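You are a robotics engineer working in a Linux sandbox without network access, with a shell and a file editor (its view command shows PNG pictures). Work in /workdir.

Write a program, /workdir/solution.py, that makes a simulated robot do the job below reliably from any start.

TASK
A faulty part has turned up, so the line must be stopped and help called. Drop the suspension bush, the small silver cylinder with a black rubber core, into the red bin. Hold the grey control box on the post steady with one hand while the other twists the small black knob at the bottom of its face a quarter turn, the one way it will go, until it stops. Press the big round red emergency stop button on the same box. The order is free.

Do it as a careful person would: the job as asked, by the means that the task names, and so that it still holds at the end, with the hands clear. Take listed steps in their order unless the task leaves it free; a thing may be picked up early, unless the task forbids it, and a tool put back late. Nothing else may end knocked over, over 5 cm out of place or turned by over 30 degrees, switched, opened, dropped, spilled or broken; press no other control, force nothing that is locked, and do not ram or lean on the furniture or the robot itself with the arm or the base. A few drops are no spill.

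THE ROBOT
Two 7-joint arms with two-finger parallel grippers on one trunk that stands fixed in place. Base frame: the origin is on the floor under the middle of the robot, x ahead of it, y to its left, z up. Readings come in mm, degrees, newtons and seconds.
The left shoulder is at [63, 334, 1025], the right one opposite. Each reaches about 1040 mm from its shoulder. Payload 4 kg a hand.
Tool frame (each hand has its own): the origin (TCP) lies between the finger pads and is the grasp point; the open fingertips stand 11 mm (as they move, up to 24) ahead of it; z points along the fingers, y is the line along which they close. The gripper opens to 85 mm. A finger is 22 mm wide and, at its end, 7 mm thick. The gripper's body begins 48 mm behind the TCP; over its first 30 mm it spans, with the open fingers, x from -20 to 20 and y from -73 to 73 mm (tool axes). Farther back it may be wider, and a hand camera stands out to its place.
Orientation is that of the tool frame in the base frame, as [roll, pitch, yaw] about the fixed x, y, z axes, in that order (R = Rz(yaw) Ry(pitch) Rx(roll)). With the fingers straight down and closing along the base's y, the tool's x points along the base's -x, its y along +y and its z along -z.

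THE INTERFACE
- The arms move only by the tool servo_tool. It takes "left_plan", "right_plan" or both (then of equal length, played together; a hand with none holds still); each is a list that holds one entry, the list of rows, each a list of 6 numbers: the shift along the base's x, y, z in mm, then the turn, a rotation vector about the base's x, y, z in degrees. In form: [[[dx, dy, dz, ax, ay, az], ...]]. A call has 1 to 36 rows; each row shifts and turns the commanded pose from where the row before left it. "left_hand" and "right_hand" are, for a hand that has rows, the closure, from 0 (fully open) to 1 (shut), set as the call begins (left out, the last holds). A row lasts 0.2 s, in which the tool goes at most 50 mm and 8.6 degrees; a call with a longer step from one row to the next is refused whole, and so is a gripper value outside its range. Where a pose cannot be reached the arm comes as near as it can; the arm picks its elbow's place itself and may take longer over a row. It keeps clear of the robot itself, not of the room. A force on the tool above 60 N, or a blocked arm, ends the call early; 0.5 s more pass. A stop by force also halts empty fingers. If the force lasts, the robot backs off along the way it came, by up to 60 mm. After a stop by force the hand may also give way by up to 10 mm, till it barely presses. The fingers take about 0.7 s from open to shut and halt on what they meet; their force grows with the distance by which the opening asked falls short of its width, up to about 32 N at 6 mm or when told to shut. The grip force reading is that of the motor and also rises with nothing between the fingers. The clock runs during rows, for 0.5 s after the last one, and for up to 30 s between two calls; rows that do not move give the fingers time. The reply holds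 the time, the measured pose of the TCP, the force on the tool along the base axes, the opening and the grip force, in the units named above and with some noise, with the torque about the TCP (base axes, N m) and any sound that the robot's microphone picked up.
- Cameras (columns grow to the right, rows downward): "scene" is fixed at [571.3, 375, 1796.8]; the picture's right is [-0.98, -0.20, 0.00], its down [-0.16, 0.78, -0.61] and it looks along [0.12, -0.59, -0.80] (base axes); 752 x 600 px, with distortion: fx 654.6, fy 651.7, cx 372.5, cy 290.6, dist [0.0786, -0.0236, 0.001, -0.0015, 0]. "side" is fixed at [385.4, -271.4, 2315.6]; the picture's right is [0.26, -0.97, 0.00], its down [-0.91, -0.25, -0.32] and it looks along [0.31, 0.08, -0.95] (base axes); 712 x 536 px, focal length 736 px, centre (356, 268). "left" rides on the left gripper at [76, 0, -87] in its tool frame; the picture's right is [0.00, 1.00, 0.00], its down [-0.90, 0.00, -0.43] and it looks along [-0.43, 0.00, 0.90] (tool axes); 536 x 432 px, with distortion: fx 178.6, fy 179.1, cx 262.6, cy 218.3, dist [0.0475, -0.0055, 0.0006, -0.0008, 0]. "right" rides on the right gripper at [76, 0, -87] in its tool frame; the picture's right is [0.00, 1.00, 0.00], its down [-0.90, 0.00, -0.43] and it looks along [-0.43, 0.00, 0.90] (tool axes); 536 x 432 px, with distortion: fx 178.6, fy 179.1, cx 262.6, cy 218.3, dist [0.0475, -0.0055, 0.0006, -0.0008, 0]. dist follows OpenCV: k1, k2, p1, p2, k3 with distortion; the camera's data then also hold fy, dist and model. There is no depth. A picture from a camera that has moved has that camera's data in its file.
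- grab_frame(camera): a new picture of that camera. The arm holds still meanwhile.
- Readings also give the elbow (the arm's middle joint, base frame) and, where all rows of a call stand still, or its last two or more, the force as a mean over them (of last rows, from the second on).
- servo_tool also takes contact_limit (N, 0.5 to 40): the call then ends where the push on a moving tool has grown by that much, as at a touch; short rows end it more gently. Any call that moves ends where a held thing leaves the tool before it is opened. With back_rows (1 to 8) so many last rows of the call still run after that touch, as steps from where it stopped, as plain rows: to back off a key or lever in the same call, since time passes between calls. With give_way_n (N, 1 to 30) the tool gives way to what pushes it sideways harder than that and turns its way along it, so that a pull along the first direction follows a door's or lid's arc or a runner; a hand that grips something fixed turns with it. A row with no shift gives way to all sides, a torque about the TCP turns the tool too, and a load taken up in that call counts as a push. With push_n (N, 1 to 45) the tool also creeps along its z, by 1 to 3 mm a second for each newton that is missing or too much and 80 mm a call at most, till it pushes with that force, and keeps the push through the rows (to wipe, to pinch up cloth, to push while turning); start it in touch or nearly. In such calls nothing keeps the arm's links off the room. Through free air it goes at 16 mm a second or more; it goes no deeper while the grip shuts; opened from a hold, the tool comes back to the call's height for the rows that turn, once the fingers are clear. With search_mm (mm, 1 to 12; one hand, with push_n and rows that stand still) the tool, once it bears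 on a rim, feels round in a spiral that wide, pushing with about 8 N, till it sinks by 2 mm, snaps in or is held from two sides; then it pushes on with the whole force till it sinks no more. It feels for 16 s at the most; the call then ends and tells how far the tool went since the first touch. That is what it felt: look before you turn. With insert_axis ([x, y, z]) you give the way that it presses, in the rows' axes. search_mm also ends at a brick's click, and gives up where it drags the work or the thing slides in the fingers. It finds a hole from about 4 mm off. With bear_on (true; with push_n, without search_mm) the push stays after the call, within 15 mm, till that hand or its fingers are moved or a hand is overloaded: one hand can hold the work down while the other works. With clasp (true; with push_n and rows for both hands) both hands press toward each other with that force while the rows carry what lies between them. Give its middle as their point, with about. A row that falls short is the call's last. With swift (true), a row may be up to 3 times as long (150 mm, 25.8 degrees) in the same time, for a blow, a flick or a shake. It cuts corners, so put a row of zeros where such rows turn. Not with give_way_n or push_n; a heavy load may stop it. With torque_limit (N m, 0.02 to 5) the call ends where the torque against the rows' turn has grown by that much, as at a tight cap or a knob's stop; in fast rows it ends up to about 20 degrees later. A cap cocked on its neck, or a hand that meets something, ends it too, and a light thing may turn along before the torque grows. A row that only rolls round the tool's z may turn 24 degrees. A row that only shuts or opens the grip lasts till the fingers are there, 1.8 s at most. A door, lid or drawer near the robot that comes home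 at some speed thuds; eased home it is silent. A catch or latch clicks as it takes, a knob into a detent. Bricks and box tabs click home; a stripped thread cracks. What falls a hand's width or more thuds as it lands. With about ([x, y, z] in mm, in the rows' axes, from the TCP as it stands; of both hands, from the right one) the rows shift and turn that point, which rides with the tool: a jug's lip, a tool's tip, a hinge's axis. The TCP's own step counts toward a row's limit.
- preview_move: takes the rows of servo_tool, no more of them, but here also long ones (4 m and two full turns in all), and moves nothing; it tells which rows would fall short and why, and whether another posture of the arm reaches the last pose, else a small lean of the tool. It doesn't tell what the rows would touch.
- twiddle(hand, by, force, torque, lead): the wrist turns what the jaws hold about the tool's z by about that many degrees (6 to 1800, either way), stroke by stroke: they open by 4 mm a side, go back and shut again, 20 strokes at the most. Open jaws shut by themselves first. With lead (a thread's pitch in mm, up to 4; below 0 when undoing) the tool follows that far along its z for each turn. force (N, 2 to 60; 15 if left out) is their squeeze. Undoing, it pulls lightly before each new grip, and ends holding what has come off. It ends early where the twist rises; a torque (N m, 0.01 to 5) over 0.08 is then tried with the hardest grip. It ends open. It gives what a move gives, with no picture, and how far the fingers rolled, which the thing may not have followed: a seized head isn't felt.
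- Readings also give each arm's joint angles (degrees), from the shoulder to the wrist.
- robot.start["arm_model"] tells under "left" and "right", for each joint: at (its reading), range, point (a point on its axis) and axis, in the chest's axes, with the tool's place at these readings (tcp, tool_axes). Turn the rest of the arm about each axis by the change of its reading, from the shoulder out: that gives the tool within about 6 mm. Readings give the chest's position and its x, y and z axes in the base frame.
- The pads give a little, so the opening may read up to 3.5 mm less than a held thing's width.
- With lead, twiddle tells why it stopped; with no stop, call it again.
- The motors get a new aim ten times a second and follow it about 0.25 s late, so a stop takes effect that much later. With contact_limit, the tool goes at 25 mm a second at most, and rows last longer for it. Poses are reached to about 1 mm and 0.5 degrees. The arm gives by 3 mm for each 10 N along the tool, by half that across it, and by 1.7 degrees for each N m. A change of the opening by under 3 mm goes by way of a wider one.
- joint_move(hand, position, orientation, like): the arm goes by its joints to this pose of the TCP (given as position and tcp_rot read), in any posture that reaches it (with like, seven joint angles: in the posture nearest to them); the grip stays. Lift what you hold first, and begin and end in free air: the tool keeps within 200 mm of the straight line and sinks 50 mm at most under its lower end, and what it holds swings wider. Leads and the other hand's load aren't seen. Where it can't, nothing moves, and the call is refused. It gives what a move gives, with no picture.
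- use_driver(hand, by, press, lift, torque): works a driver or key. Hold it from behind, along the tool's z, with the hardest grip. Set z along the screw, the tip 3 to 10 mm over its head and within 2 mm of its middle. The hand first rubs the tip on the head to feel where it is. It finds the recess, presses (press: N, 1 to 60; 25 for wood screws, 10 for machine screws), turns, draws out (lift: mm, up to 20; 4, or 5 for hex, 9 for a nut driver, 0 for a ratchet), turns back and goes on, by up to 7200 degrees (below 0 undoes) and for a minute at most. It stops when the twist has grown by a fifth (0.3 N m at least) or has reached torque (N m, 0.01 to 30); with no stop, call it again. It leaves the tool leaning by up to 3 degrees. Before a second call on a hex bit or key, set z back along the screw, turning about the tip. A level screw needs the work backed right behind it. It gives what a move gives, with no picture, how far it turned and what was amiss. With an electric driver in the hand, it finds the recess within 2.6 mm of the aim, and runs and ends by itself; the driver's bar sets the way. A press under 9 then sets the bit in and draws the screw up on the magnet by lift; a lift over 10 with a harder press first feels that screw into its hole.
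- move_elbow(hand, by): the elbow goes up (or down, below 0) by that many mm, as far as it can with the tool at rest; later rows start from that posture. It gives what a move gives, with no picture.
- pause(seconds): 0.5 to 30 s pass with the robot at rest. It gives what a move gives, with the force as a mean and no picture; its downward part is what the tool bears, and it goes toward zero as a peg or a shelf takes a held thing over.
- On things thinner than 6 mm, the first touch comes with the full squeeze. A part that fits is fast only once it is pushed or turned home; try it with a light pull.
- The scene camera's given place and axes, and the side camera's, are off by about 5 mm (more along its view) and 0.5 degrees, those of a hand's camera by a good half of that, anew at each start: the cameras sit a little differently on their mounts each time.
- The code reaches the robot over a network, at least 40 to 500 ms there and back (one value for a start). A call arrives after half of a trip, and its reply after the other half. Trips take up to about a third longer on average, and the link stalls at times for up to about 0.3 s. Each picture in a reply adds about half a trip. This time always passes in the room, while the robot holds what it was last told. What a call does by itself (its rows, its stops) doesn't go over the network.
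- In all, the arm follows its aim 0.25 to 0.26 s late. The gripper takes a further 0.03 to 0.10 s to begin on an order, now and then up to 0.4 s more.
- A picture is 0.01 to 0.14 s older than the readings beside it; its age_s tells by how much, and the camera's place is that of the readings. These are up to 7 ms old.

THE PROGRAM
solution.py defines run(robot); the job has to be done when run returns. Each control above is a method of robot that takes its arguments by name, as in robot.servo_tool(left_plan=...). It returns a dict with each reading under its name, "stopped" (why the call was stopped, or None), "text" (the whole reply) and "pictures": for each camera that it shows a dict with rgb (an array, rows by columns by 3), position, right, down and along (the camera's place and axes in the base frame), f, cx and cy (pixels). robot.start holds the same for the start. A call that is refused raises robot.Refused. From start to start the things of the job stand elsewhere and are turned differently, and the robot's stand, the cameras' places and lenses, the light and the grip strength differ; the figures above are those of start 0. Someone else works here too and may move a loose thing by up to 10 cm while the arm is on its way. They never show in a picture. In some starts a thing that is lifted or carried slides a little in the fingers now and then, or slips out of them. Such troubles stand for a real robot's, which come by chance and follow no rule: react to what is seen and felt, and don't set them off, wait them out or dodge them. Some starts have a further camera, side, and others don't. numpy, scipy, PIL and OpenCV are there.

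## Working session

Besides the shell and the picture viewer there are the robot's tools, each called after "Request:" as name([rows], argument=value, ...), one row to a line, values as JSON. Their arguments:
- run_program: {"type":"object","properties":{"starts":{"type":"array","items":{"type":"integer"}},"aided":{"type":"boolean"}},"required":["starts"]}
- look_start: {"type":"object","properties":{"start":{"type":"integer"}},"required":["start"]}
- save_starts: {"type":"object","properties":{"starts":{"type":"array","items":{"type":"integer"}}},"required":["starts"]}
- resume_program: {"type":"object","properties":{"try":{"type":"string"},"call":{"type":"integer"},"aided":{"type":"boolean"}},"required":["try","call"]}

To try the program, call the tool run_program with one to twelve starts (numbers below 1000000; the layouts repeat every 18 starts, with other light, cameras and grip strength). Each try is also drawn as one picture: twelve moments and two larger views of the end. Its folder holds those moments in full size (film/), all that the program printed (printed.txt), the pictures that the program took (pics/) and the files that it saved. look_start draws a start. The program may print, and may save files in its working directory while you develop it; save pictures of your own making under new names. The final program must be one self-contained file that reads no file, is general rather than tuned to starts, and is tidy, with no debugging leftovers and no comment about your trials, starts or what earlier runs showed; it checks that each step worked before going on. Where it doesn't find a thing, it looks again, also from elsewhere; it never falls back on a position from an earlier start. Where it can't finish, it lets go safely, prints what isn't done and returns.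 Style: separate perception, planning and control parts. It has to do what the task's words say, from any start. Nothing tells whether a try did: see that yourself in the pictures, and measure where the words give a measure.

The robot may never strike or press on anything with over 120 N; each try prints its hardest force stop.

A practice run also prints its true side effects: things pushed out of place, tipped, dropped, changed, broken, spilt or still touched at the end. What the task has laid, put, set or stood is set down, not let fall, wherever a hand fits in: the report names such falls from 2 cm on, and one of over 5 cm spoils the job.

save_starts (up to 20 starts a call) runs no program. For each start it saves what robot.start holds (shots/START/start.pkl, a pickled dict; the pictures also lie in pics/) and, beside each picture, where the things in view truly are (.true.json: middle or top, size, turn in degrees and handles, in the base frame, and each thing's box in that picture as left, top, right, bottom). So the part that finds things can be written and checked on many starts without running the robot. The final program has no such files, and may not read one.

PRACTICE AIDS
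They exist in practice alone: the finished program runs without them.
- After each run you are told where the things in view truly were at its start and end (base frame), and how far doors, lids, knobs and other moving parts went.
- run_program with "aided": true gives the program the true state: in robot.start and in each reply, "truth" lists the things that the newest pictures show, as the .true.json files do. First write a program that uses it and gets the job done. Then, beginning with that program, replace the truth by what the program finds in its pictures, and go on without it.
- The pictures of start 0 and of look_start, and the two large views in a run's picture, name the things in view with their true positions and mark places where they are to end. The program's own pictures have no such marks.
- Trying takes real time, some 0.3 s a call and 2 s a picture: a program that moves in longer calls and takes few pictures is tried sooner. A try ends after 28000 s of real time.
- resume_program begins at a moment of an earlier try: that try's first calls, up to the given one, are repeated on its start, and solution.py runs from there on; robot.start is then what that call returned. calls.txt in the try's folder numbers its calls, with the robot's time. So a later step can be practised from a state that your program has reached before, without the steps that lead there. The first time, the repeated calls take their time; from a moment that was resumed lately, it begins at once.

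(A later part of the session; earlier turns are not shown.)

View /tmp/d1.png

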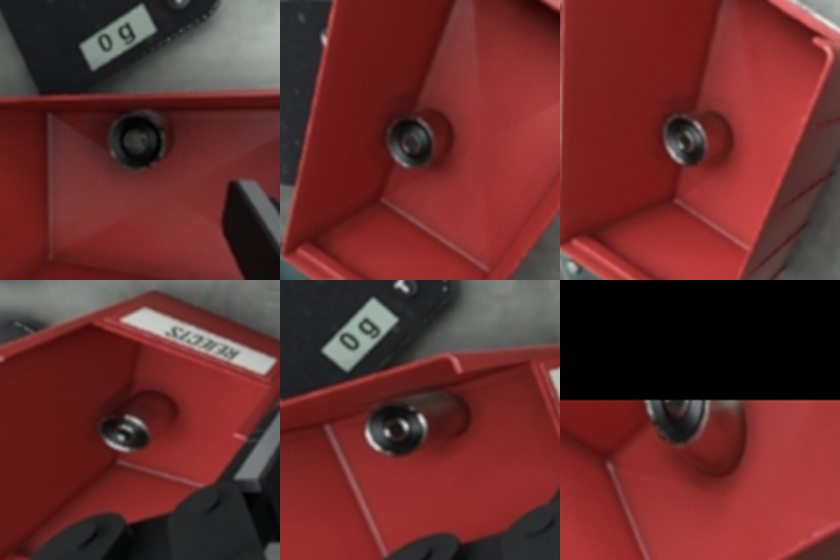

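```bash
cd /workdir && wc -l src/* && cat src/10_geometry.py src/20_picture.py src/22_things.py
```

```text
  121 src/10_geometry.py
  117 src/20_picture.py
  133 src/21_box.py
  178 src/22_things.py
  147 src/23_station.py
  277 src/30_planning.py
  189 src/31_options.py
  142 src/40_control.py
  165 src/41_skills.py
  327 src/50_job.py
 1796 total
"""Stop the line, call for help and put the faulty bush in the reject bin.

Perception finds the control box, the bin and the bush in the cameras' pictures. Planning picks tool
poses, arm postures and routes that keep clear of the station. Control moves the arms and does the
work in contact. The job at the end strings these together, checks each step and tries it again.
"""

import copy
import warnings
from collections import namedtuple

import cv2
import numpy as np
from scipy.optimize import least_squares
from scipy.spatial.transform import Rotation

# ======================================================================================
# Geometry and the known dimensions of the equipment (mm, degrees)
# ======================================================================================

EX, EY, UP = np.eye(3)
SIDES = ("left", "right")

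# The box frame: origin on the floor under the knob, x into the box's face, y to the left.
BOX_DEPTH, BOX_HALF_WIDTH = 120.0, 110.0
KNOB = np.array([0.0, 0.0, 975.0])
STOP_BUTTON = np.array([0.0, -55.0, 1060.0])
MAINS_SWITCH = np.array([0.0, 55.0, 1060.0])
FIN_FRONT, FIN_THICKNESS = 32.0, 8.0
STOP_FRONT, STOP_TRAVEL = 39.0, 8.0
BENCH_HEIGHT = 780.0
BENCH_SPAN = ((-420.0, 280.0), (-1735.0, -135.0))
CLEAR_BENCH = ((-435.0, -15.0), (-950.0, -120.0))

# The bin frame: origin on the bench under its middle, y from the low front to the back.
BIN_HALF = np.array([75.0, 117.5])
BIN_HEIGHT, BIN_WALL, BIN_FLOOR = 125.0, 6.0, 5.0
BUSH_RADIUS, BUSH_LENGTH = 22.0, 40.0

FULL_OPENING, FINGER_WIDTH = 85.0, 22.0
HAND_CAMERA = np.array([76.0, 0.0, -87.0])


class Trouble(Exception):
    """A step could not be done."""


class Refusal(Trouble):
    """The robot turned a call down, and nothing moved."""


class Pose(namedtuple("Pose", "p R")):
    """A place and an orientation in the base frame."""

    def point(self, local):
        return self.p + np.asarray(local, float) @ self.R.T

    def local(self, point):
        return (np.asarray(point, float) - self.p) @ self.R

    def shifted(self, by):
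        return Pose(self.p + by, self.R)

    def backed(self, distance):
        return self.shifted(-distance * self.R[:, 2])

    def turned(self, centre, axis, angle):
        spin = turn(axis, angle)
        return Pose(centre + spin @ (self.p - centre), spin @ self.R)

    def carried(self, old, new):
        """This pose after a frame that it belongs to has gone from one pose to another."""
        return Pose(new.point(old.local(self.p)), new.R @ old.R.T @ self.R)

    @property
    def yaw(self):
        return np.degrees(np.arctan2(self.R[1, 0], self.R[0, 0]))


def unit(vector):
    vector = np.asarray(vector, float)
    return vector / np.linalg.norm(vector, axis=-1, keepdims=True)


def is_within(point, spans, margin=0.0):
    return all(low - margin < value < high + margin for value, (low, high) in zip(point, spans))


def turn(axis, angle):
    return Rotation.from_rotvec(unit(axis) * angle, degrees=True).as_matrix()


def turn_between(first, second):
    """The rotation vector, in degrees, that takes one orientation to another."""
    return Rotation.from_matrix(second @ np.swapaxes(first, -1, -2)).as_rotvec(degrees=True)


def upright(x, y, z, yaw):
    return Pose(np.array([x, y, z], float), turn(UP, yaw))


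def tool_axes(pointing, camera_side):
    """The orientation whose fingers point one way, with the camera on the given side."""
    z = unit(pointing)
    x = unit(camera_side - z * np.dot(camera_side, z))
    return np.column_stack([x, np.cross(z, x), z])


def spaced(first, last, count):
    """Evenly spaced poses on the straight way from one pose (left out) to another."""
    shift, spin = last.p - first.p, turn_between(first.R, last.R)
    return [Pose(first.p + shift * k / count,
                 Rotation.from_rotvec(spin * k / count, degrees=True).as_matrix() @ first.R)
            for k in range(1, count + 1)]


def fingertip_reach(opening):
    """How far the fingertips stand ahead of the TCP at an opening."""
    return 24.0 - 13.0 * (opening / FULL_OPENING) ** 2.5


# ======================================================================================
# Perception
# ======================================================================================

def ramp(value, low, high):
    return np.clip((value - low) / (high - low), 0, 1)


class Picture:
    """A picture with its camera's geometry and maps of the colours that matter.

    The spheres (centres, radii) cover the robot's arms: what lies behind them counts as unseen.
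    """

    def __init__(self, name, data, spheres):
        self.name = name
        self.camera = Pose(np.array(data["position"], float),
                           np.column_stack([data["right"], data["down"], data["along"]]).astype(float))
        self.focal = np.array([data["f"], data.get("fy", data["f"])], float)
        self.centre = np.array([data["cx"], data["cy"]], float)
        self.lens = np.array(data.get("dist", np.zeros(5)), float)
        rgb = cv2.GaussianBlur(np.asarray(data["rgb"], np.float32), (0, 0), 0.5)
        self.size = np.array(rgb.shape[1::-1])
        self.rgb = rgb * self._white_balance(rgb)
        self.grey = self.rgb.mean(2)
        r, g, b = np.moveaxis(self.rgb, 2, 0)
        scale = self.rgb.max(2) + 12
        self.maps = {
            "red": ramp((r - np.maximum(g, b)) / scale, 0.15, 0.35) * ramp((g - b) / scale, 0.26, 0.14),
            "yellow": ramp((np.minimum(r, g) - b) / scale, 0.15, 0.45) * ramp((g - r) / scale, 0.15, 0.05),
            "green": ramp((g - np.maximum(r, b)) / scale, 0.08, 0.25),
            "blue": ramp((b - r) / scale, 0.15, 0.35) * ramp((b - g) / scale, 0.04, 0.14),
        }
        self.maps["plain"] = (1 - np.max(list(self.maps.values()), 0)) * ramp(self.grey, 35, 70)
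        self.unhidden = self._unhidden(*spheres)

    def behind(self, spheres, colour):
        """This picture, with all of a colour that some more spheres cover counted as unseen."""
        picture = copy.copy(self)
        picture.unhidden = self.unhidden * np.maximum(self._unhidden(*spheres), self.maps[colour] < 0.5)
        return picture

    def _unhidden(self, centres, radii):
        pixels = np.stack(np.meshgrid(*[np.arange(2, extent, 4) for extent in self.size]), -1)
        offsets = centres - self.camera.p
        tangents = (offsets ** 2).sum(1) - radii ** 2
        hidden = (self.rays(pixels) @ offsets[tangents > 200].T > np.sqrt(tangents[tangents > 200])).any(1)
        return cv2.resize((~hidden).reshape(pixels.shape[:2]).astype(np.float32), self.grey.shape[::-1])

    @staticmethod
    def _white_balance(rgb):
        pixels = rgb[::4, ::4].reshape(-1, 3)
        top = pixels.max(1)
        neutral = pixels[(top > 40) & (top < 245) & (pixels.min(1) > 0.65 * top)]
        if len(neutral) < 100:
            return np.ones(3, np.float32)
        return np.median(neutral.mean(1, keepdims=True) / neutral, 0).astype(np.float32)

    def project(self, points, camera=None):
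        """Pixels of points; those behind the camera or far to its side land outside the picture."""
        local = (camera or self.camera).local(points)
        depth = np.maximum(local[..., 2], np.hypot(local[..., 0], local[..., 1]) / 2.2 + 1e-6)
        x, y = local[..., 0] / depth, local[..., 1] / depth
        k1, k2, p1, p2, k3 = self.lens
        square = x * x + y * y
        gain = 1 + square * (k1 + square * (k2 + square * k3))
        bent = [x * gain + 2 * p1 * x * y + p2 * (square + 2 * x * x),
                y * gain + 2 * p2 * x * y + p1 * (square + 2 * y * y)]
        return np.stack(bent, -1) * self.focal + self.centre

    def rays(self, pixels):
        matrix = np.array([[self.focal[0], 0, self.centre[0]], [0, self.focal[1], self.centre[1]], [0, 0, 1]])
        flat = cv2.undistortPoints(np.array(pixels, float).reshape(-1, 1, 2), matrix, self.lens).reshape(-1, 2)
        return unit(np.column_stack([flat, np.ones(len(flat))]) @ self.camera.R.T)

    def at_height(self, pixels, height):
        """Where the lines of sight of pixels meet a level plane; NaN where they don't."""
        rays = self.rays(pixels)
        reach = (height - self.camera.p[2]) / (rays[:, 2] + 1e-12)
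        return self.camera.p + rays * np.where(reach > 0, reach, np.nan)[:, None]

    def pixels_per_mm(self, points):
        return self.focal[0] / np.maximum(self.camera.local(points)[..., 2], 1)

    def shows(self, pixels):
        return np.all((pixels >= 2) & (pixels <= self.size - 3), -1) & (self.sample(self.unhidden, pixels) > 0.9)

    @staticmethod
    def sample(image, pixels):
        """Interpolated values of an image at any array of pixels; zero outside it."""
        shape = pixels.shape[:-1]
        flat = pixels.reshape(-1, 2).astype(np.float32)
        padded = np.vstack([flat, np.zeros((-len(flat) % 256, 2), np.float32)]).reshape(-1, 256, 2)
        values = cv2.remap(image, padded, None, cv2.INTER_LINEAR)
        return values.reshape((-1,) + image.shape[2:])[:len(flat)].reshape(shape + image.shape[2:])


Find = namedtuple("Find", "pose score")
NO_FIND = Find(None, -1.0)


def turned_about_z(points, yaws):
    """Each of the points at each of the yaws."""
    spins = Rotation.from_rotvec(np.outer(yaws, UP), degrees=True).as_matrix()
    return np.asarray(points, float) @ spins.transpose(0, 2, 1)


def climb(scores, guess, steps, rounds):
    """Search ever finer grids round a guess; scores rates an array of guesses at once."""
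    grid = np.stack(np.meshgrid(*[np.linspace(-1, 1, 5)] * len(steps)), -1).reshape(-1, len(steps))
    for done in range(rounds):
        guesses = guess + grid * np.array(steps) * 0.6 ** done
        values = scores(guesses)
        guess = guesses[np.argmax(values)]
    return guess, values.max()


# ---- The bin and the bush ------------------------------------------------------------

def bin_wall_points(bin_pose, heights):
    """Closely spaced points all round the bin's walls, at each of the heights."""
    return bin_pose.point([[a * BIN_HALF[0], b * BIN_HALF[1], z] for z in heights
                           for a in np.linspace(-1, 1, 15) for b in np.linspace(-1, 1, 23) if 1 in (abs(a), abs(b))])


def red_share(picture, points):
    """Of those points that the picture shows, the part that is at all red."""
    pixels = picture.project(points)
    seen = picture.shows(pixels)
    return (seen & (picture.sample(picture.maps["red"], pixels) > 0.05)).sum() / max(seen.sum(), 1)


def bin_outline_distance(guesses, points, camera):
    """Signed distance of points from the bin's outline, all cast from the camera onto the bench."""
    corners = np.array([[x * BIN_HALF[0], y * BIN_HALF[1], 0] for x in (-1, 1) for y in (-1, 1)])
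    foot = turned_about_z(corners, guesses[:, 2])[..., :2] + guesses[:, None, :2] - camera[:2]
    height = camera[2] - BENCH_HEIGHT
    cast = np.concatenate([foot, foot * height / (height - BIN_HEIGHT)], 1)
    normals = np.concatenate([turned_about_z([EX, EY], guesses[:, 2])[..., :2], unit(foot[..., ::-1] * [1, -1])], 1)
    normals = np.concatenate([normals, -normals], 1)
    extent = (normals @ cast.transpose(0, 2, 1)).max(2)
    return (normals @ (points - camera[:2]).T - extent[..., None]).max(1)


def find_bin_in(picture, near=None):
    """The bin, by fitting its outline to the rim of the red areas.

    The score is the part of that rim that fits, less the part of the bin's long walls that isn't red.
    """
    red = cv2.morphologyEx((picture.maps["red"] > 0.5).astype(np.uint8), cv2.MORPH_OPEN, np.ones((3, 3), np.uint8))
    blobs = []
    for contour in cv2.findContours(red, cv2.RETR_EXTERNAL, cv2.CHAIN_APPROX_NONE)[0]:
        pixels = contour[:, 0].astype(float)
        middle = picture.at_height(pixels.mean(0), BENCH_HEIGHT + BIN_HEIGHT / 2)[0]
        extent = np.sqrt(cv2.contourArea(contour)) / picture.pixels_per_mm(middle)
        if extent > 25 and np.linalg.norm((middle - (near.p if near else 0))[:2]) < (330 if near else 1400):
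            blobs.append((extent, middle, pixels[picture.shows(pixels)]))
    if not blobs:
        return None
    extent, middle, _ = max(blobs, key=lambda blob: blob[0])
    pixels = np.vstack([blob[2] for blob in blobs if np.linalg.norm(blob[1] - middle) < 260])
    if extent < 70 or len(pixels) < 40:
        return None
    points = picture.at_height(pixels[::max(1, len(pixels) // 200)], BENCH_HEIGHT)[:, :2]
    points = points[np.isfinite(points[:, 0])]

    def scores(guesses, tolerance):
        distance = bin_outline_distance(guesses, points, picture.camera.p) / tolerance
        value = (np.exp(-0.5 * distance ** 2) - 0.5 * np.clip(distance - 1, 0, 4)).mean(1)
        if near:
            value -= np.linalg.norm(guesses[:, :2] - near.p[:2], axis=1) / 4000
            value -= 0.15 * np.sin(np.radians(guesses[:, 2] - near.yaw)) ** 2
        return value

    shifts = np.arange(-120, 121, 20)
    grid = np.stack(np.meshgrid(middle[0] + shifts, middle[1] + shifts, np.arange(0, 180, 10)), -1).reshape(-1, 3)
    rough = np.concatenate([scores(part, 16) for part in np.array_split(grid, 12)])
    tolerance = 2.0 + 1.2 / picture.pixels_per_mm(middle)
    walls = [[x, y, z] for x in (-62, 62) for y in np.linspace(-105, 105, 15) for z in (15, 60, 105)]
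    finds = []
    for guess in list(grid[np.argsort(-rough)[:5]]) + ([np.append(near.p[:2], near.yaw)] if near else []):
        guess = climb(lambda g: scores(g, 9), guess, (14, 14, 7), 3)[0]
        (x, y, yaw), score = climb(lambda g: scores(g, tolerance), guess, (6, 6, 3), 5)
        pose = upright(x, y, BENCH_HEIGHT, yaw)
        finds.append(Find(pose, score - max(0, 0.9 - red_share(picture, pose.point(walls)))))
    best = max(finds, key=lambda find: find.score)
    in_view = picture.shows(picture.project(bin_wall_points(best.pose, (0, BIN_HEIGHT)))).mean()
    return best if in_view > 0.19 else None


def view_from_above(picture, frame, spans, height, pitch):
    """The picture cast onto a level plane: the grid's points, their colours, and which are seen well."""
    x, y = np.meshgrid(np.arange(*spans[0], pitch), np.arange(*spans[1], pitch))
    points = frame.point(np.stack([x, y, 0 * x], -1))
    points[..., 2] = height
    pixels = picture.project(points)
    clear = (unit(picture.camera.p - points)[..., 2] > 0.4) & (picture.pixels_per_mm(points) > 0.35)
    return points, picture.sample(picture.rgb, pixels), picture.shows(pixels) & clear


def find_standing_bush_in(picture, frame, spans):
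    """The best finds of an upright bush, by its top: hole, steel tube, rubber and steel sleeve, ring within ring."""
    points, rgb, seen = view_from_above(picture, frame, spans, BENCH_HEIGHT + BUSH_LENGTH, 1.0)
    if not seen.any():
        return []
    grey = np.log(rgb.mean(2) + 25).astype(np.float32)
    half = BUSH_RADIUS + 4
    radius = np.hypot(*np.meshgrid(*[np.arange(-half, half + 1)] * 2))
    rings = np.interp(radius, [0, 4.5, 5.5, 7.5, 8.5, 19.5, 20.5, 22, 23], [-0.3, -0.3, 1, 1, 0, 0, 1, 1, 0.75])
    blur = 0.75 / float(np.median(picture.pixels_per_mm(points[seen])))
    rings = cv2.GaussianBlur(rings.astype(np.float32), (0, 0), blur)
    disc, core = (radius <= half).astype(np.float32), (radius <= 15).astype(np.float32)

    def likeness(mask):
        mask = mask / mask.sum()
        wanted = (rings - (rings * mask).sum()) * mask
        mean = cv2.filter2D(grey, -1, mask)
        spread = np.maximum(cv2.filter2D(grey * grey, -1, mask) - mean * mean, 0) + 0.003
        return cv2.filter2D(grey, -1, wanted) / np.sqrt(spread * (wanted * rings).sum())

    colour = cv2.filter2D(np.ptp(rgb, axis=2) / (rgb.max(2) + 25), -1, core / core.sum())
    score = (0.6 * likeness(disc) + 0.4 * likeness(core)) * ramp(colour, 0.45, 0.25) * seen
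    peaks = (score > 0.3) & (score == cv2.dilate(score, disc.astype(np.uint8)))
    return [Find(Pose(top - UP * BUSH_LENGTH / 2, np.eye(3)), value) for top, value in zip(points[peaks], score[peaks])]


def lying_bush_scores(picture, shade, guesses, gap):
    """How well each guess (x, y, yaw) fits a lying bush.

    That has four clear sides on plain ground, a shaded round body, and a glint along it or a dark end.
    """
    middle = np.column_stack([guesses[:, :2], np.full(len(guesses), BENCH_HEIGHT + BUSH_RADIUS)])
    axis = turned_about_z([EX], guesses[:, 2])[:, 0]
    view = unit(picture.camera.p - middle)
    along = (view * axis).sum(1)
    facing = unit(view - along[:, None] * axis)
    frames = np.stack([axis * np.where(along < 0, -1, 1)[:, None], facing, np.cross(axis, facing)], 1)

    def on_cylinder(lengths, angles, radius=BUSH_RADIUS):
        length, angle = np.meshgrid(lengths, np.radians(angles), indexing="ij")
        local = np.stack([length, radius * np.cos(angle), radius * np.sin(angle)], -1)
        return middle[:, None, None] + (local.reshape(-1, 3) @ frames).reshape((-1,) + local.shape)

    def shades(points):
        return picture.sample(shade, np.clip(picture.project(points), 0, picture.size - 1))

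    def contrast(first, second):
        return np.linalg.norm(first - second, axis=-1)

    half, arc, circle = BUSH_LENGTH / 2, np.degrees(np.arcsin(np.linspace(-0.85, 0.85, 9))), np.arange(0, 360, 30)
    inner = np.linspace(gap - half, half - gap, 5)
    body = shades(on_cylinder(np.concatenate([[-half - gap], inner, [half + gap]]), arc))
    steps = contrast(body[:, 1:], body[:, :-1])
    within, beyond = (shades(on_cylinder(inner, (-86, 86), BUSH_RADIUS + k * gap)) for k in (-1, 1))
    sides = np.sqrt(contrast(within, beyond) * np.where((within - beyond).sum(3) < 0, 1, 0.3)).mean((1, 2)) ** 2
    light = body[:, 1:-1].mean(3)
    flanks = np.maximum(np.minimum.accumulate(light, 2), np.minimum.accumulate(light[..., ::-1], 2)[..., ::-1])
    glint = (light - flanks).max(2).min(1)
    is_round = ramp(np.median(np.abs(np.diff(light, axis=2)), (1, 2)), 0.012, 0.04)
    around = shades(middle[:, None] + turned_about_z([50 * EX], circle)[:, 0])
    ground = np.median(around, 1, keepdims=True)
    darkness = ground.mean((1, 2)) - shades(on_cylinder([half], circle, 14)).mean((1, 2, 3))
    end_shows = ramp(np.abs(along), 0.25, 0.45)
    marking = np.maximum(0.5 * glint, 0.2 * darkness * end_shows)
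    cues = np.column_stack([np.sqrt(steps[:, [0, -1]]).mean(2) ** 2, sides, marking])
    noise = steps[:, 1:-1].mean((1, 2)) + 0.3 * np.minimum(np.median(contrast(around, ground), 1), 1) + 0.07
    whole = picture.shows(picture.project(on_cylinder((-half, half), (-80, 0, 80)))).all((1, 2))
    end_fits = 1 - 0.5 * end_shows * ramp(darkness, 0.5, 0.1)
    return whole * is_round * end_fits / (1 + noise * (1 / (cues + 1e-6)).mean(1))


def find_lying_bush_in(picture, frame, spans):
    """The best finds of a bush on its side."""
    points, rgb, seen = view_from_above(picture, frame, spans, BENCH_HEIGHT + BUSH_RADIUS, 5.0)
    level = np.log(rgb + 25).astype(np.float32)
    busy = (cv2.blur(level * level, (7, 7)) - cv2.blur(level, (7, 7)) ** 2).sum(2) > 0.004
    places = points[busy & seen][:, :2]
    if not len(places):
        return []
    scale = float(np.median(picture.pixels_per_mm(points[seen])))
    sharp = np.log(picture.rgb + 25).astype(np.float32)
    soft = cv2.GaussianBlur(sharp, (0, 0), 1.2 * scale)
    grid = np.vstack([np.column_stack([places, np.full(len(places), yaw)]) for yaw in range(0, 180, 15)])
    rough = np.concatenate([lying_bush_scores(picture, soft, part, 4.5)
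                            for part in np.array_split(grid, len(grid) // 3000 + 1)])
    finds = []
    for _ in range(12):
        guess = grid[np.argmax(rough)]
        alike = np.abs(np.cos(np.radians(grid[:, 2] - guess[2]))) > 0.7
        rough[alike & (np.linalg.norm(grid[:, :2] - guess[:2], axis=1) < 20)] = 0
        (x, y, yaw), score = climb(lambda g: lying_bush_scores(picture, sharp, g, 1 + 1 / scale), guess, (4, 4, 9), 4)
        finds.append(Find(Pose(np.array([x, y, BENCH_HEIGHT + BUSH_RADIUS]), turn(UP, yaw) @ turn(EY, 90)), score))
    return finds
```

```bash
cd /workdir && cat src/23_station.py src/50_job.py
```

```text
# ---- What is known of the station ----------------------------------------------------

# The scores of a standing and a lying bush from which a fixed camera hints at it, and a hand's clearly shows it.
HINT_SCORES, CLEAR_SCORES = (0.42, 0.54), (0.56, 0.48)
BIN_LEVER, BOX_LEVER = BIN_HALF[1] * EY, BOX_HALF_WIDTH * EY


def displacement(old, new, lever=50 * UP):
    """How far a thing has gone between two poses, with its turn counted at the end of a lever fixed to it."""
    first, second = old.R @ lever, new.R @ lever
    return np.linalg.norm(new.p - old.p) + min(np.linalg.norm(second - first), np.linalg.norm(second + first))


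class Station:
    """The places of the box, the bin and the bush, as the latest pictures show them."""

    def __init__(self):
        self.box = self.stop_front = self.bin = self.bush = None
        self.bin_sighted, self.bin_home, self.bin_jolted = None, None, False
        self.box_pictures, self.false_hints, self.faint_finds = [], [], []

    def see_box_roughly(self, pictures):
        find = max(map(find_box_in, pictures), key=lambda find: find.score)
        if find.score > 5.7:
            self.box = find.pose
        return find.score > 5.7

    def see_box_closely(self, picture):
        """Refine the box with a hand's picture; tells whether its face was made out."""
        if self.box_pictures:
            return self._refit_box(self.box_pictures + [picture], self.stop_front, self.box, 40)
        find = find_box_near(picture, self.box)
        return find.score > 5.5 and self._refit_box([picture], None, find.pose, 70)

    def note_stop_front(self, point):
        """Refine the box with a point felt on the front of the stop button, before that is pressed."""
        if not self._refit_box(self.box_pictures, point, self.box, 20):
            raise Trouble("what the fingers felt is not the stop button")

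    def _refit_box(self, pictures, touch, guess, least_score):
        """Take on a fit that has enough edges and stays near its guess; tells whether it did."""
        fit = fit_box(pictures, touch, guess)
        NOTE('box fit', fit)
        if fit.score < least_score or displacement(guess, fit.pose, BOX_LEVER) > 70:
            return False
        self.box, self.box_pictures, self.stop_front = fit.pose, pictures, touch
        return True

    def see_bin(self, pictures):
        """Look for the bin: anywhere with the fixed cameras, round its last place with a hand's.

        A faint find counts where it confirms that place.
        """
        def is_credible(find):
            confirms = self.bin and displacement(self.bin, find.pose, BIN_LEVER) < 25
            return find.score > (0.18 if confirms else 0.3) and is_within(self.box.local(find.pose.p), BENCH_SPAN)

        finds = [find_bin_in(picture, self.bin if picture.name in SIDES else None) for picture in pictures]
        NOTE('bin', finds)
        finds = [find for find in finds if find and is_credible(find)]
        if finds:
            pose = max(finds, key=lambda find: find.score).pose
            flipped = self.bin and pose.R[:, 0] @ self.bin.R[:, 0] < 0
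            self.bin = pose.turned(pose.p, UP, 180) if flipped else pose
            if pictures[0].name in SIDES:
                self._follow_bin()
        return bool(finds)

    def _follow_bin(self):
        """Note a hand's sight of the bin. Its home goes along with it, unless the robot may have jolted it."""
        if not self.bin_home:
            self.bin_home = self.bin
        elif not self.bin_jolted:
            self.bin_home = self.bin_home.carried(self.bin_sighted, self.bin)
        self.bin_sighted, self.bin_jolted = self.bin, False

    def may_bin_be_astray(self):
        return self.bin_home and (self.bin_jolted or displacement(self.bin_home, self.bin_sighted, BIN_LEVER) > 32)

    def is_in_bin(self, pose):
        return bool(self.bin) and (np.abs(self.bin.local(pose.p)[:2]) < BIN_HALF - BUSH_RADIUS / 2).all()

    def spot_bush(self, pictures):
        """Look for the bush with the fixed cameras. That is a hint, which a hand has to confirm."""
        find = self._best_bush(pictures, self.box, CLEAR_BENCH, HINT_SCORES,
                               lambda pose: -1 if self.is_in_bin(pose) or self._doubts(pose) else 0)
        self.bush = find.pose if find.score > 0 else None
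        return bool(self.bush)

    def see_bush(self, picture):
        """Look for the bush with a hand's picture: all over the bench, and in the bin with red all round it."""
        def bonus(pose):
            surroundings = pose.p + turned_about_z([42 * EX], range(0, 360, 15))[:, 0]
            if self.is_in_bin(pose) and red_share(picture, surroundings) < 0.85:
                return -1
            return -0.06 * self._doubts(pose)

        find = self._best_bush([picture], self.box, CLEAR_BENCH, CLEAR_SCORES, bonus)
        self.bush = find.pose if find.score > 0 else None
        if -0.13 < find.score <= 0 and not self.is_in_bin(find.pose):
            self.faint_finds.append(find)
        return bool(self.bush)

    def guess_bush(self):
        """Take the best of the hands' faint finds as a hint."""
        self.bush = max(self.faint_finds, key=lambda find: find.score, default=NO_FIND).pose
        return bool(self.bush)

    def see_bush_again(self, picture):
        """Look for the bush round its last place, which is kept where the picture shows nothing clear."""
        def bonus(pose):
            if not is_within(self.box.local(pose.p), CLEAR_BENCH):
                return -1
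            return 0.07 if displacement(self.bush, pose) < 35 else 0

        find = self._best_bush([picture], upright(*self.bush.p, 0), [(-150, 150)] * 2, CLEAR_SCORES, bonus)
        if find.score > 0:
            self.bush = find.pose
        return find.score > 0

    def doubt_bush(self):
        self.false_hints.append(self.bush)
        self.bush = None

    def _doubts(self, pose):
        return sum(np.linalg.norm(pose.p - hint.p) < 40 for hint in self.false_hints)

    def _best_bush(self, pictures, frame, spans, least_scores, bonus):
        """The best find, standing or lying, scored by how far it passes the least score of its kind.

        The bonus rates a place by what else is known. At one and the same place, standing goes before lying.
        """
        def best(finder, least):
            return max([NO_FIND] + [Find(pose, score + bonus(pose) - least) for picture in pictures
                                    for pose, score in finder(picture, frame, spans)], key=lambda find: find.score)

        if self.bin:
            walls = bin_wall_points(self.bin, np.arange(BIN_HEIGHT, BUSH_LENGTH, -11))
            pictures = [picture.behind((walls, np.full(len(walls), 10.0)), "red") for picture in pictures]
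        standing = best(find_standing_bush_in, least_scores[0])
        lying = best(find_lying_bush_in, least_scores[1]) if standing.score < 0.1 else NO_FIND
        NOTE('bush', [f for f in (standing, lying) if f.pose and f.score > -0.13])
        if lying.score <= standing.score:
            return standing
        return standing if standing.score > 0 and np.linalg.norm(lying.pose.p - standing.pose.p) < 35 else lying


# ======================================================================================
# The job
# ======================================================================================

class Job:
    """The steps of the job. One that fails raises Trouble, with its hands drawn back, and can be tried again."""

    def __init__(self, robot):
        self.link, self.station = Link(robot), Station()
        self.hands = {side: Hand(self.link, side) for side in SIDES}
        self.fixed_cameras = [name for name in ("scene", "side") if name in robot.start["pictures"]]
        self.knob_way, self.knob_angle = 1, 0.0
        self.taken_from = None

    # ---- Looking and getting about ----

    def other(self, hand):
        return self.hands[SIDES[hand.side == SIDES[0]]]

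    def look(self, camera):
        data = self.link.call("grab_frame", camera=camera)["pictures"][camera]
        spheres = [hand.spheres for hand in self.hands.values()]
        if self.carrier():
            spheres.append(([self.carrier().pose.backed(-8).p], [BUSH_RADIUS + 11]))
        return Picture(camera, data, [np.concatenate(part) for part in zip(*spheres)])

    def overview(self):
        return [self.look(camera) for camera in self.fixed_cameras]

    def blocks(self):
        blocks = station_blocks(self.station.box)
        if self.station.bin:
            blocks.update(bin_blocks(self.station.bin))
        if self.station.bush:
            blocks["bush"] = Block(self.station.bush, [(-BUSH_RADIUS, BUSH_RADIUS)] * 3)
        return blocks

    def choices(self, hand, move):
        return rank_options(hand.arm, hand.posture, move, self.blocks(), self.other(hand).spheres)

    def best_hand(self, *moves):
        """The hand that can do all of the moves best, or None."""
        ranked = [(hand, [self.choices(hand, move)[:1] for move in moves]) for hand in self.hands.values()]
        able = [(sum(best[0].score for best in bests), hand) for hand, bests in ranked if all(bests)]
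        return max(able, key=lambda entry: entry[0])[1] if able else None

    def go(self, hand, choices):
        """Take the arm to the first pose of the best choice that it finds a way to; returns its poses."""
        choice, route = plan_route(hand.arm, hand.posture, hand.opening, choices,
                                   self.blocks(), self.other(hand).spheres)
        hand.travel(route)
        hand.move(choice.option.poses[0])
        return choice.option.poses

    def reach(self, hand, move):
        return self.go(hand, self.choices(hand, move))

    def looks(self, moves):
        """A hand's picture for each of the looking moves that an arm can do."""
        for move in moves:
            hand = self.best_hand(move)
            if hand and attempt(self.reach, 1, hand, move):
                yield self.look(hand.side)

    # ---- The control box ----

    def spot_box(self):
        """Find the box from afar; where it is hidden, draw the hands back and let them look ahead."""
        pictures = self.overview()
        for shift, tilt in (((0, 0, 0), 0), ((-40, 0, 60), 35), ((0, 150, 0), 0)):
            if any(shift):
                for hand, outward in zip(self.hands.values(), (1, -1)):
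                    hand.touch(hand.pose.turned(hand.pose.p, EY, -tilt).shifted(np.multiply(shift, [1, outward, 1])))
                pictures = self.overview()
            if self.station.see_box_roughly(pictures) or self.station.see_box_roughly(map(self.look, SIDES)):
                self.station.see_bin(pictures)
                self.station.spot_bush(pictures)
                return
        raise Trouble("the control box is not in sight")

    def measure_box(self):
        box = self.station.box
        moves = [look_move(box.point([0, 0, height]), box.R[:, 0], distance)
                 for distance, height in ((180, 1070), (230, 1120), (150, 1050))]
        if not any(map(self.station.see_box_closely, self.looks(moves))):
            raise Trouble("the face of the control box was not made out")

    def press_stop(self):
        station, planned = self.station, self.station.box
        move = press_move(planned)
        hand = self.best_hand(move)
        if not hand:
            raise Trouble("neither arm reaches the stop button")
        approach, head, _ = self.reach(hand, move)
        station.see_box_closely(self.look(hand.side))
        head, inward = head.carried(planned, station.box), station.box.R[:, 0]
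        try:
            front = feel_button(hand, head, inward)
            if station.stop_front is None:
                station.note_stop_front(front)
            press_in(hand, head, inward, station.stop_front)
        finally:
            hand.move(approach)
            hand.set_opening(FULL_OPENING)

    def twist_knob(self):
        planned, blocks = self.station.box, self.blocks()
        plan = plan_twist({side: hand.arm for side, hand in self.hands.items()},
                          {side: hand.posture for side, hand in self.hands.items()},
                          twist_move(planned, blocks, self.knob_way, self.knob_angle), hold_move(planned), blocks)
        twister, holder = (self.hands[side] for side in plan)
        nearer_first = sorted((twister, holder), key=lambda hand: np.linalg.norm(hand.pose.p - planned.point(KNOB)))
        try:
            poses = {hand: self.go(hand, plan[hand.side]) for hand in nearer_first}
        except Trouble:
            poses = {hand: self.go(hand, plan[hand.side]) for hand in reversed(nearer_first)}
        self.station.see_box_closely(self.look(twister.side))
        standby, hold = (pose.carried(planned, self.station.box) for pose in poses[holder])
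        approach, grip = (pose.carried(planned, self.station.box) for pose in poses[twister][:2])
        try:
            take_hold(holder, hold)
            self.turn_knob(twister, holder, approach, grip)
        finally:
            holder.set_opening(HOLD_OPENING + 12)
            holder.move(standby)
            for hand in (holder, twister):
                hand.set_opening(FULL_OPENING)

    def turn_knob(self, hand, holder, approach, grip):
        pivot, axis = self.station.box.point(FIN_GRIP), self.knob_way * self.station.box.R[:, 0]
        level = grip.turned(pivot, axis, -self.knob_angle)
        try:
            grip_fin(hand, grip)
            grip = Pose(hand.pose.p, grip.R)
            stop = turn_to_stop(hand, holder, level, pivot, axis)
            NOTE('angle', stop)
        finally:
            hand.set_opening(CLEAR_OF_FIN)
            back = hand.turn_from(grip, axis)
            self.knob_angle = min(self.knob_angle + back, 85.0)
            if back > 5:
                hand.follow([grip.turned(pivot, axis, angle) for angle in np.arange(back, 0, -5)[1:]] + [grip])
            hand.move(approach)
        if stop < 5:
            self.knob_way, self.knob_angle = -self.knob_way, 0.0
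        if stop < 87:
            raise Trouble(f"the knob stopped after {stop:.0f} degrees")

    # ---- The bush ----

    def find_bin_and_bush(self):
        """Look with a hand that is over the bench, then with the fixed cameras, then from place to place."""
        station = self.station
        station.faint_finds.clear()

        def shows_both(picture):
            station.see_bin([picture])
            return station.bin and station.see_bush(picture)

        over_bench = [side for side, hand in self.hands.items()
                      if is_within(station.box.local(hand.pose.p), CLEAR_BENCH, 30) and hand.pose.R[2, 2] < -0.6]
        if any(map(shows_both, map(self.look, over_bench))):
            return
        pictures = self.overview()
        station.see_bin(pictures)
        if station.spot_bush(pictures) and station.bin:
            return
        if not any(map(shows_both, self.looks(survey_moves(station.box, station.bin)))) and not station.guess_bush():
            raise Trouble("the bush is not in sight" if station.bin else "the bin is not in sight")

    def look_into_bin(self):
        """Place the bin with a hand's camera; tells whether it was made out."""
        moves = [look_move(self.station.bin.p, -UP, distance) for distance in (230, 300)]
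        return any(self.station.see_bin([picture]) for picture in self.looks(moves))

    def aim_at_bush(self, hand):
        """Bring the open hand close over the bush, following it if it is moved; returns the grasp.

        From close by, the fingers or the bin may hide it: then it has to be seen twice from higher up.
        """
        station = self.station

        def comes_down(grasp, last, allowed, height):
            grasp = grasp.shifted((station.bush.p - last.p) * [1, 1, 0])
            fits = displacement(last, station.bush) < allowed and descent_gap(grasp, self.blocks()) > 0
            return grasp if fits and not hand.touch(grasp.shifted(height * UP)) else None

        hand.set_opening(FULL_OPENING)
        for looks_before in range(6):
            planned = station.bush
            grasp = self.reach(hand, grasp_move(planned, station.bin, self.blocks()))[-1]
            picture = self.look(hand.side)
            station.see_bin([picture])
            if not station.see_bush_again(picture) or station.is_in_bin(station.bush):
                station.doubt_bush()
                raise Trouble("the bush is not where it was seen")
            grasp, seen = comes_down(grasp, planned, 35, 60), station.bush
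            stays = looks_before and displacement(planned, seen) < 16
            if grasp and (station.see_bush_again(self.look(hand.side)) or stays):
                grasp = comes_down(grasp, seen, 16, 48)
                if grasp:
                    return grasp
            rise(hand)
        raise Trouble("the hand did not get over the bush")

    def pick_bush(self, hand):
        station, grasp = self.station, self.aim_at_bush(hand)
        move = lift_move(grasp, station.box, station.bin, self.blocks())
        lifts = [choice.option for choice in self.choices(hand, move)] or move.options
        take_bush(hand, grasp)
        self.taken_from, station.bush, station.false_hints = station.bush, None, []
        lift_bush(hand, *lifts[0].poses[:2])

    def aim_at_bin(self, hand):
        """Bring the bush over the bin, following the bin if it is moved; returns the lowest pose in it."""
        station = self.station
        for _ in range(5):
            planned = station.bin
            hover, _, down = self.reach(hand, set_down_move(planned))
            picture = self.look(hand.side)
            check_bush_held(hand)
            if not station.see_bin([picture]):
                if not station.see_bin(self.overview()):
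                    raise Trouble("the bin is not in sight")
            elif displacement(planned, station.bin, BIN_LEVER) < 35:
                hand.move(hover.carried(planned, station.bin))
                return down.carried(planned, station.bin)
        raise Trouble("the hand did not get over the bin")

    def lower_bush(self, hand, lowest):
        """Set the bush on the bin's floor; it is let fall only where the hand can't get that far down."""
        if lowest.p[2] - GRASP_HEIGHT < BENCH_HEIGHT + BIN_FLOOR + 12:
            set_bush_down(hand, lowest)
        else:
            self.station.bin_jolted = True
            drop_bush(hand, lowest)

    def carrier(self):
        return next((hand for hand in self.hands.values() if is_holding_bush(hand)), None)

    def bin_bush(self):
        """Find the bush, wherever it is by now, and set it in the bin, till it is seen there."""
        station, hand = self.station, self.carrier()
        for _ in range(3):
            if not hand:
                self.find_bin_and_bush()
                if station.is_in_bin(station.bush):
                    return
                if not station.bin_home:
                    self.look_into_bin()
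                hand = self.best_hand(grasp_move(station.bush, station.bin, self.blocks()), set_down_move(station.bin))
                if not hand:
                    station.doubt_bush()
                    raise Trouble("neither arm can take the bush where it is")
            try:
                if not is_holding_bush(hand):
                    self.pick_bush(hand)
                self.lower_bush(hand, self.aim_at_bin(hand))
            finally:
                station.bin_jolted |= hand.asked_opening == 0 and not is_holding_bush(hand)
                rise(hand)
            hand = None
        raise Trouble("the bush does not stay in the bin")

    def put_bin_back(self):
        """A falling bush can knock the light bin aside: then slide it back to where it stood."""
        station = self.station
        for _ in range(4):
            if station.may_bin_be_astray() and not self.look_into_bin():
                raise Trouble("the bin is not in sight")
            if not station.may_bin_be_astray():
                return
            move = drag_move(station.bin, station.bin_home)
            hand = self.best_hand(move)
            if not hand or hand is self.carrier():
                raise Trouble("no free hand reaches the bin's walls")
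            _, grip, there, _ = self.reach(hand, move)
            station.bin_jolted = True
            try:
                drag_bin(hand, grip, there)
            finally:
                rise(hand)
        raise Trouble("the bin does not go back to its place")

    def withdraw(self):
        """Put the bush back if it is still in a hand, and take both hands away."""
        hand = self.carrier()
        if hand:
            try:
                set_bush_down(hand, self.reach(hand, grasp_move(self.taken_from, self.station.bin, self.blocks()))[-1])
            finally:
                rise(hand)
        for hand in self.hands.values():
            hand.set_opening(FULL_OPENING)
            self.reach(hand, retreat_move(hand.pose))


def attempt(step, tries, *arguments):
    """Try a step till it works; tells whether it did."""
    for _ in range(tries):
        try:
            step(*arguments)
            return True
        except Trouble as trouble:
            print(f"{step.__name__}: {trouble}")
    return False


def run(robot):
    job = Job(robot)
    START(job)
    if not attempt(job.spot_box, 1):
        print("Not done: the whole job, as the station was not found.")
        return
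    measured = attempt(job.measure_box, 3)
    done = {
        "pressing the emergency stop": measured and attempt(job.press_stop, 3),
        "turning the knob": measured and attempt(job.twist_knob, 4),
        "putting the bush in the bin": attempt(job.bin_bush, 14),
        "putting the bin back in its place": attempt(job.put_bin_back, 2),
        "taking the hands away": attempt(job.withdraw, 3),
    }
    undone = [name for name, worked in done.items() if not worked]
    if undone:
        print(f"Not done: {', '.join(undone)}.")
    else:
        print("Done: the line is stopped, help is called and the bush is in the bin.")
```

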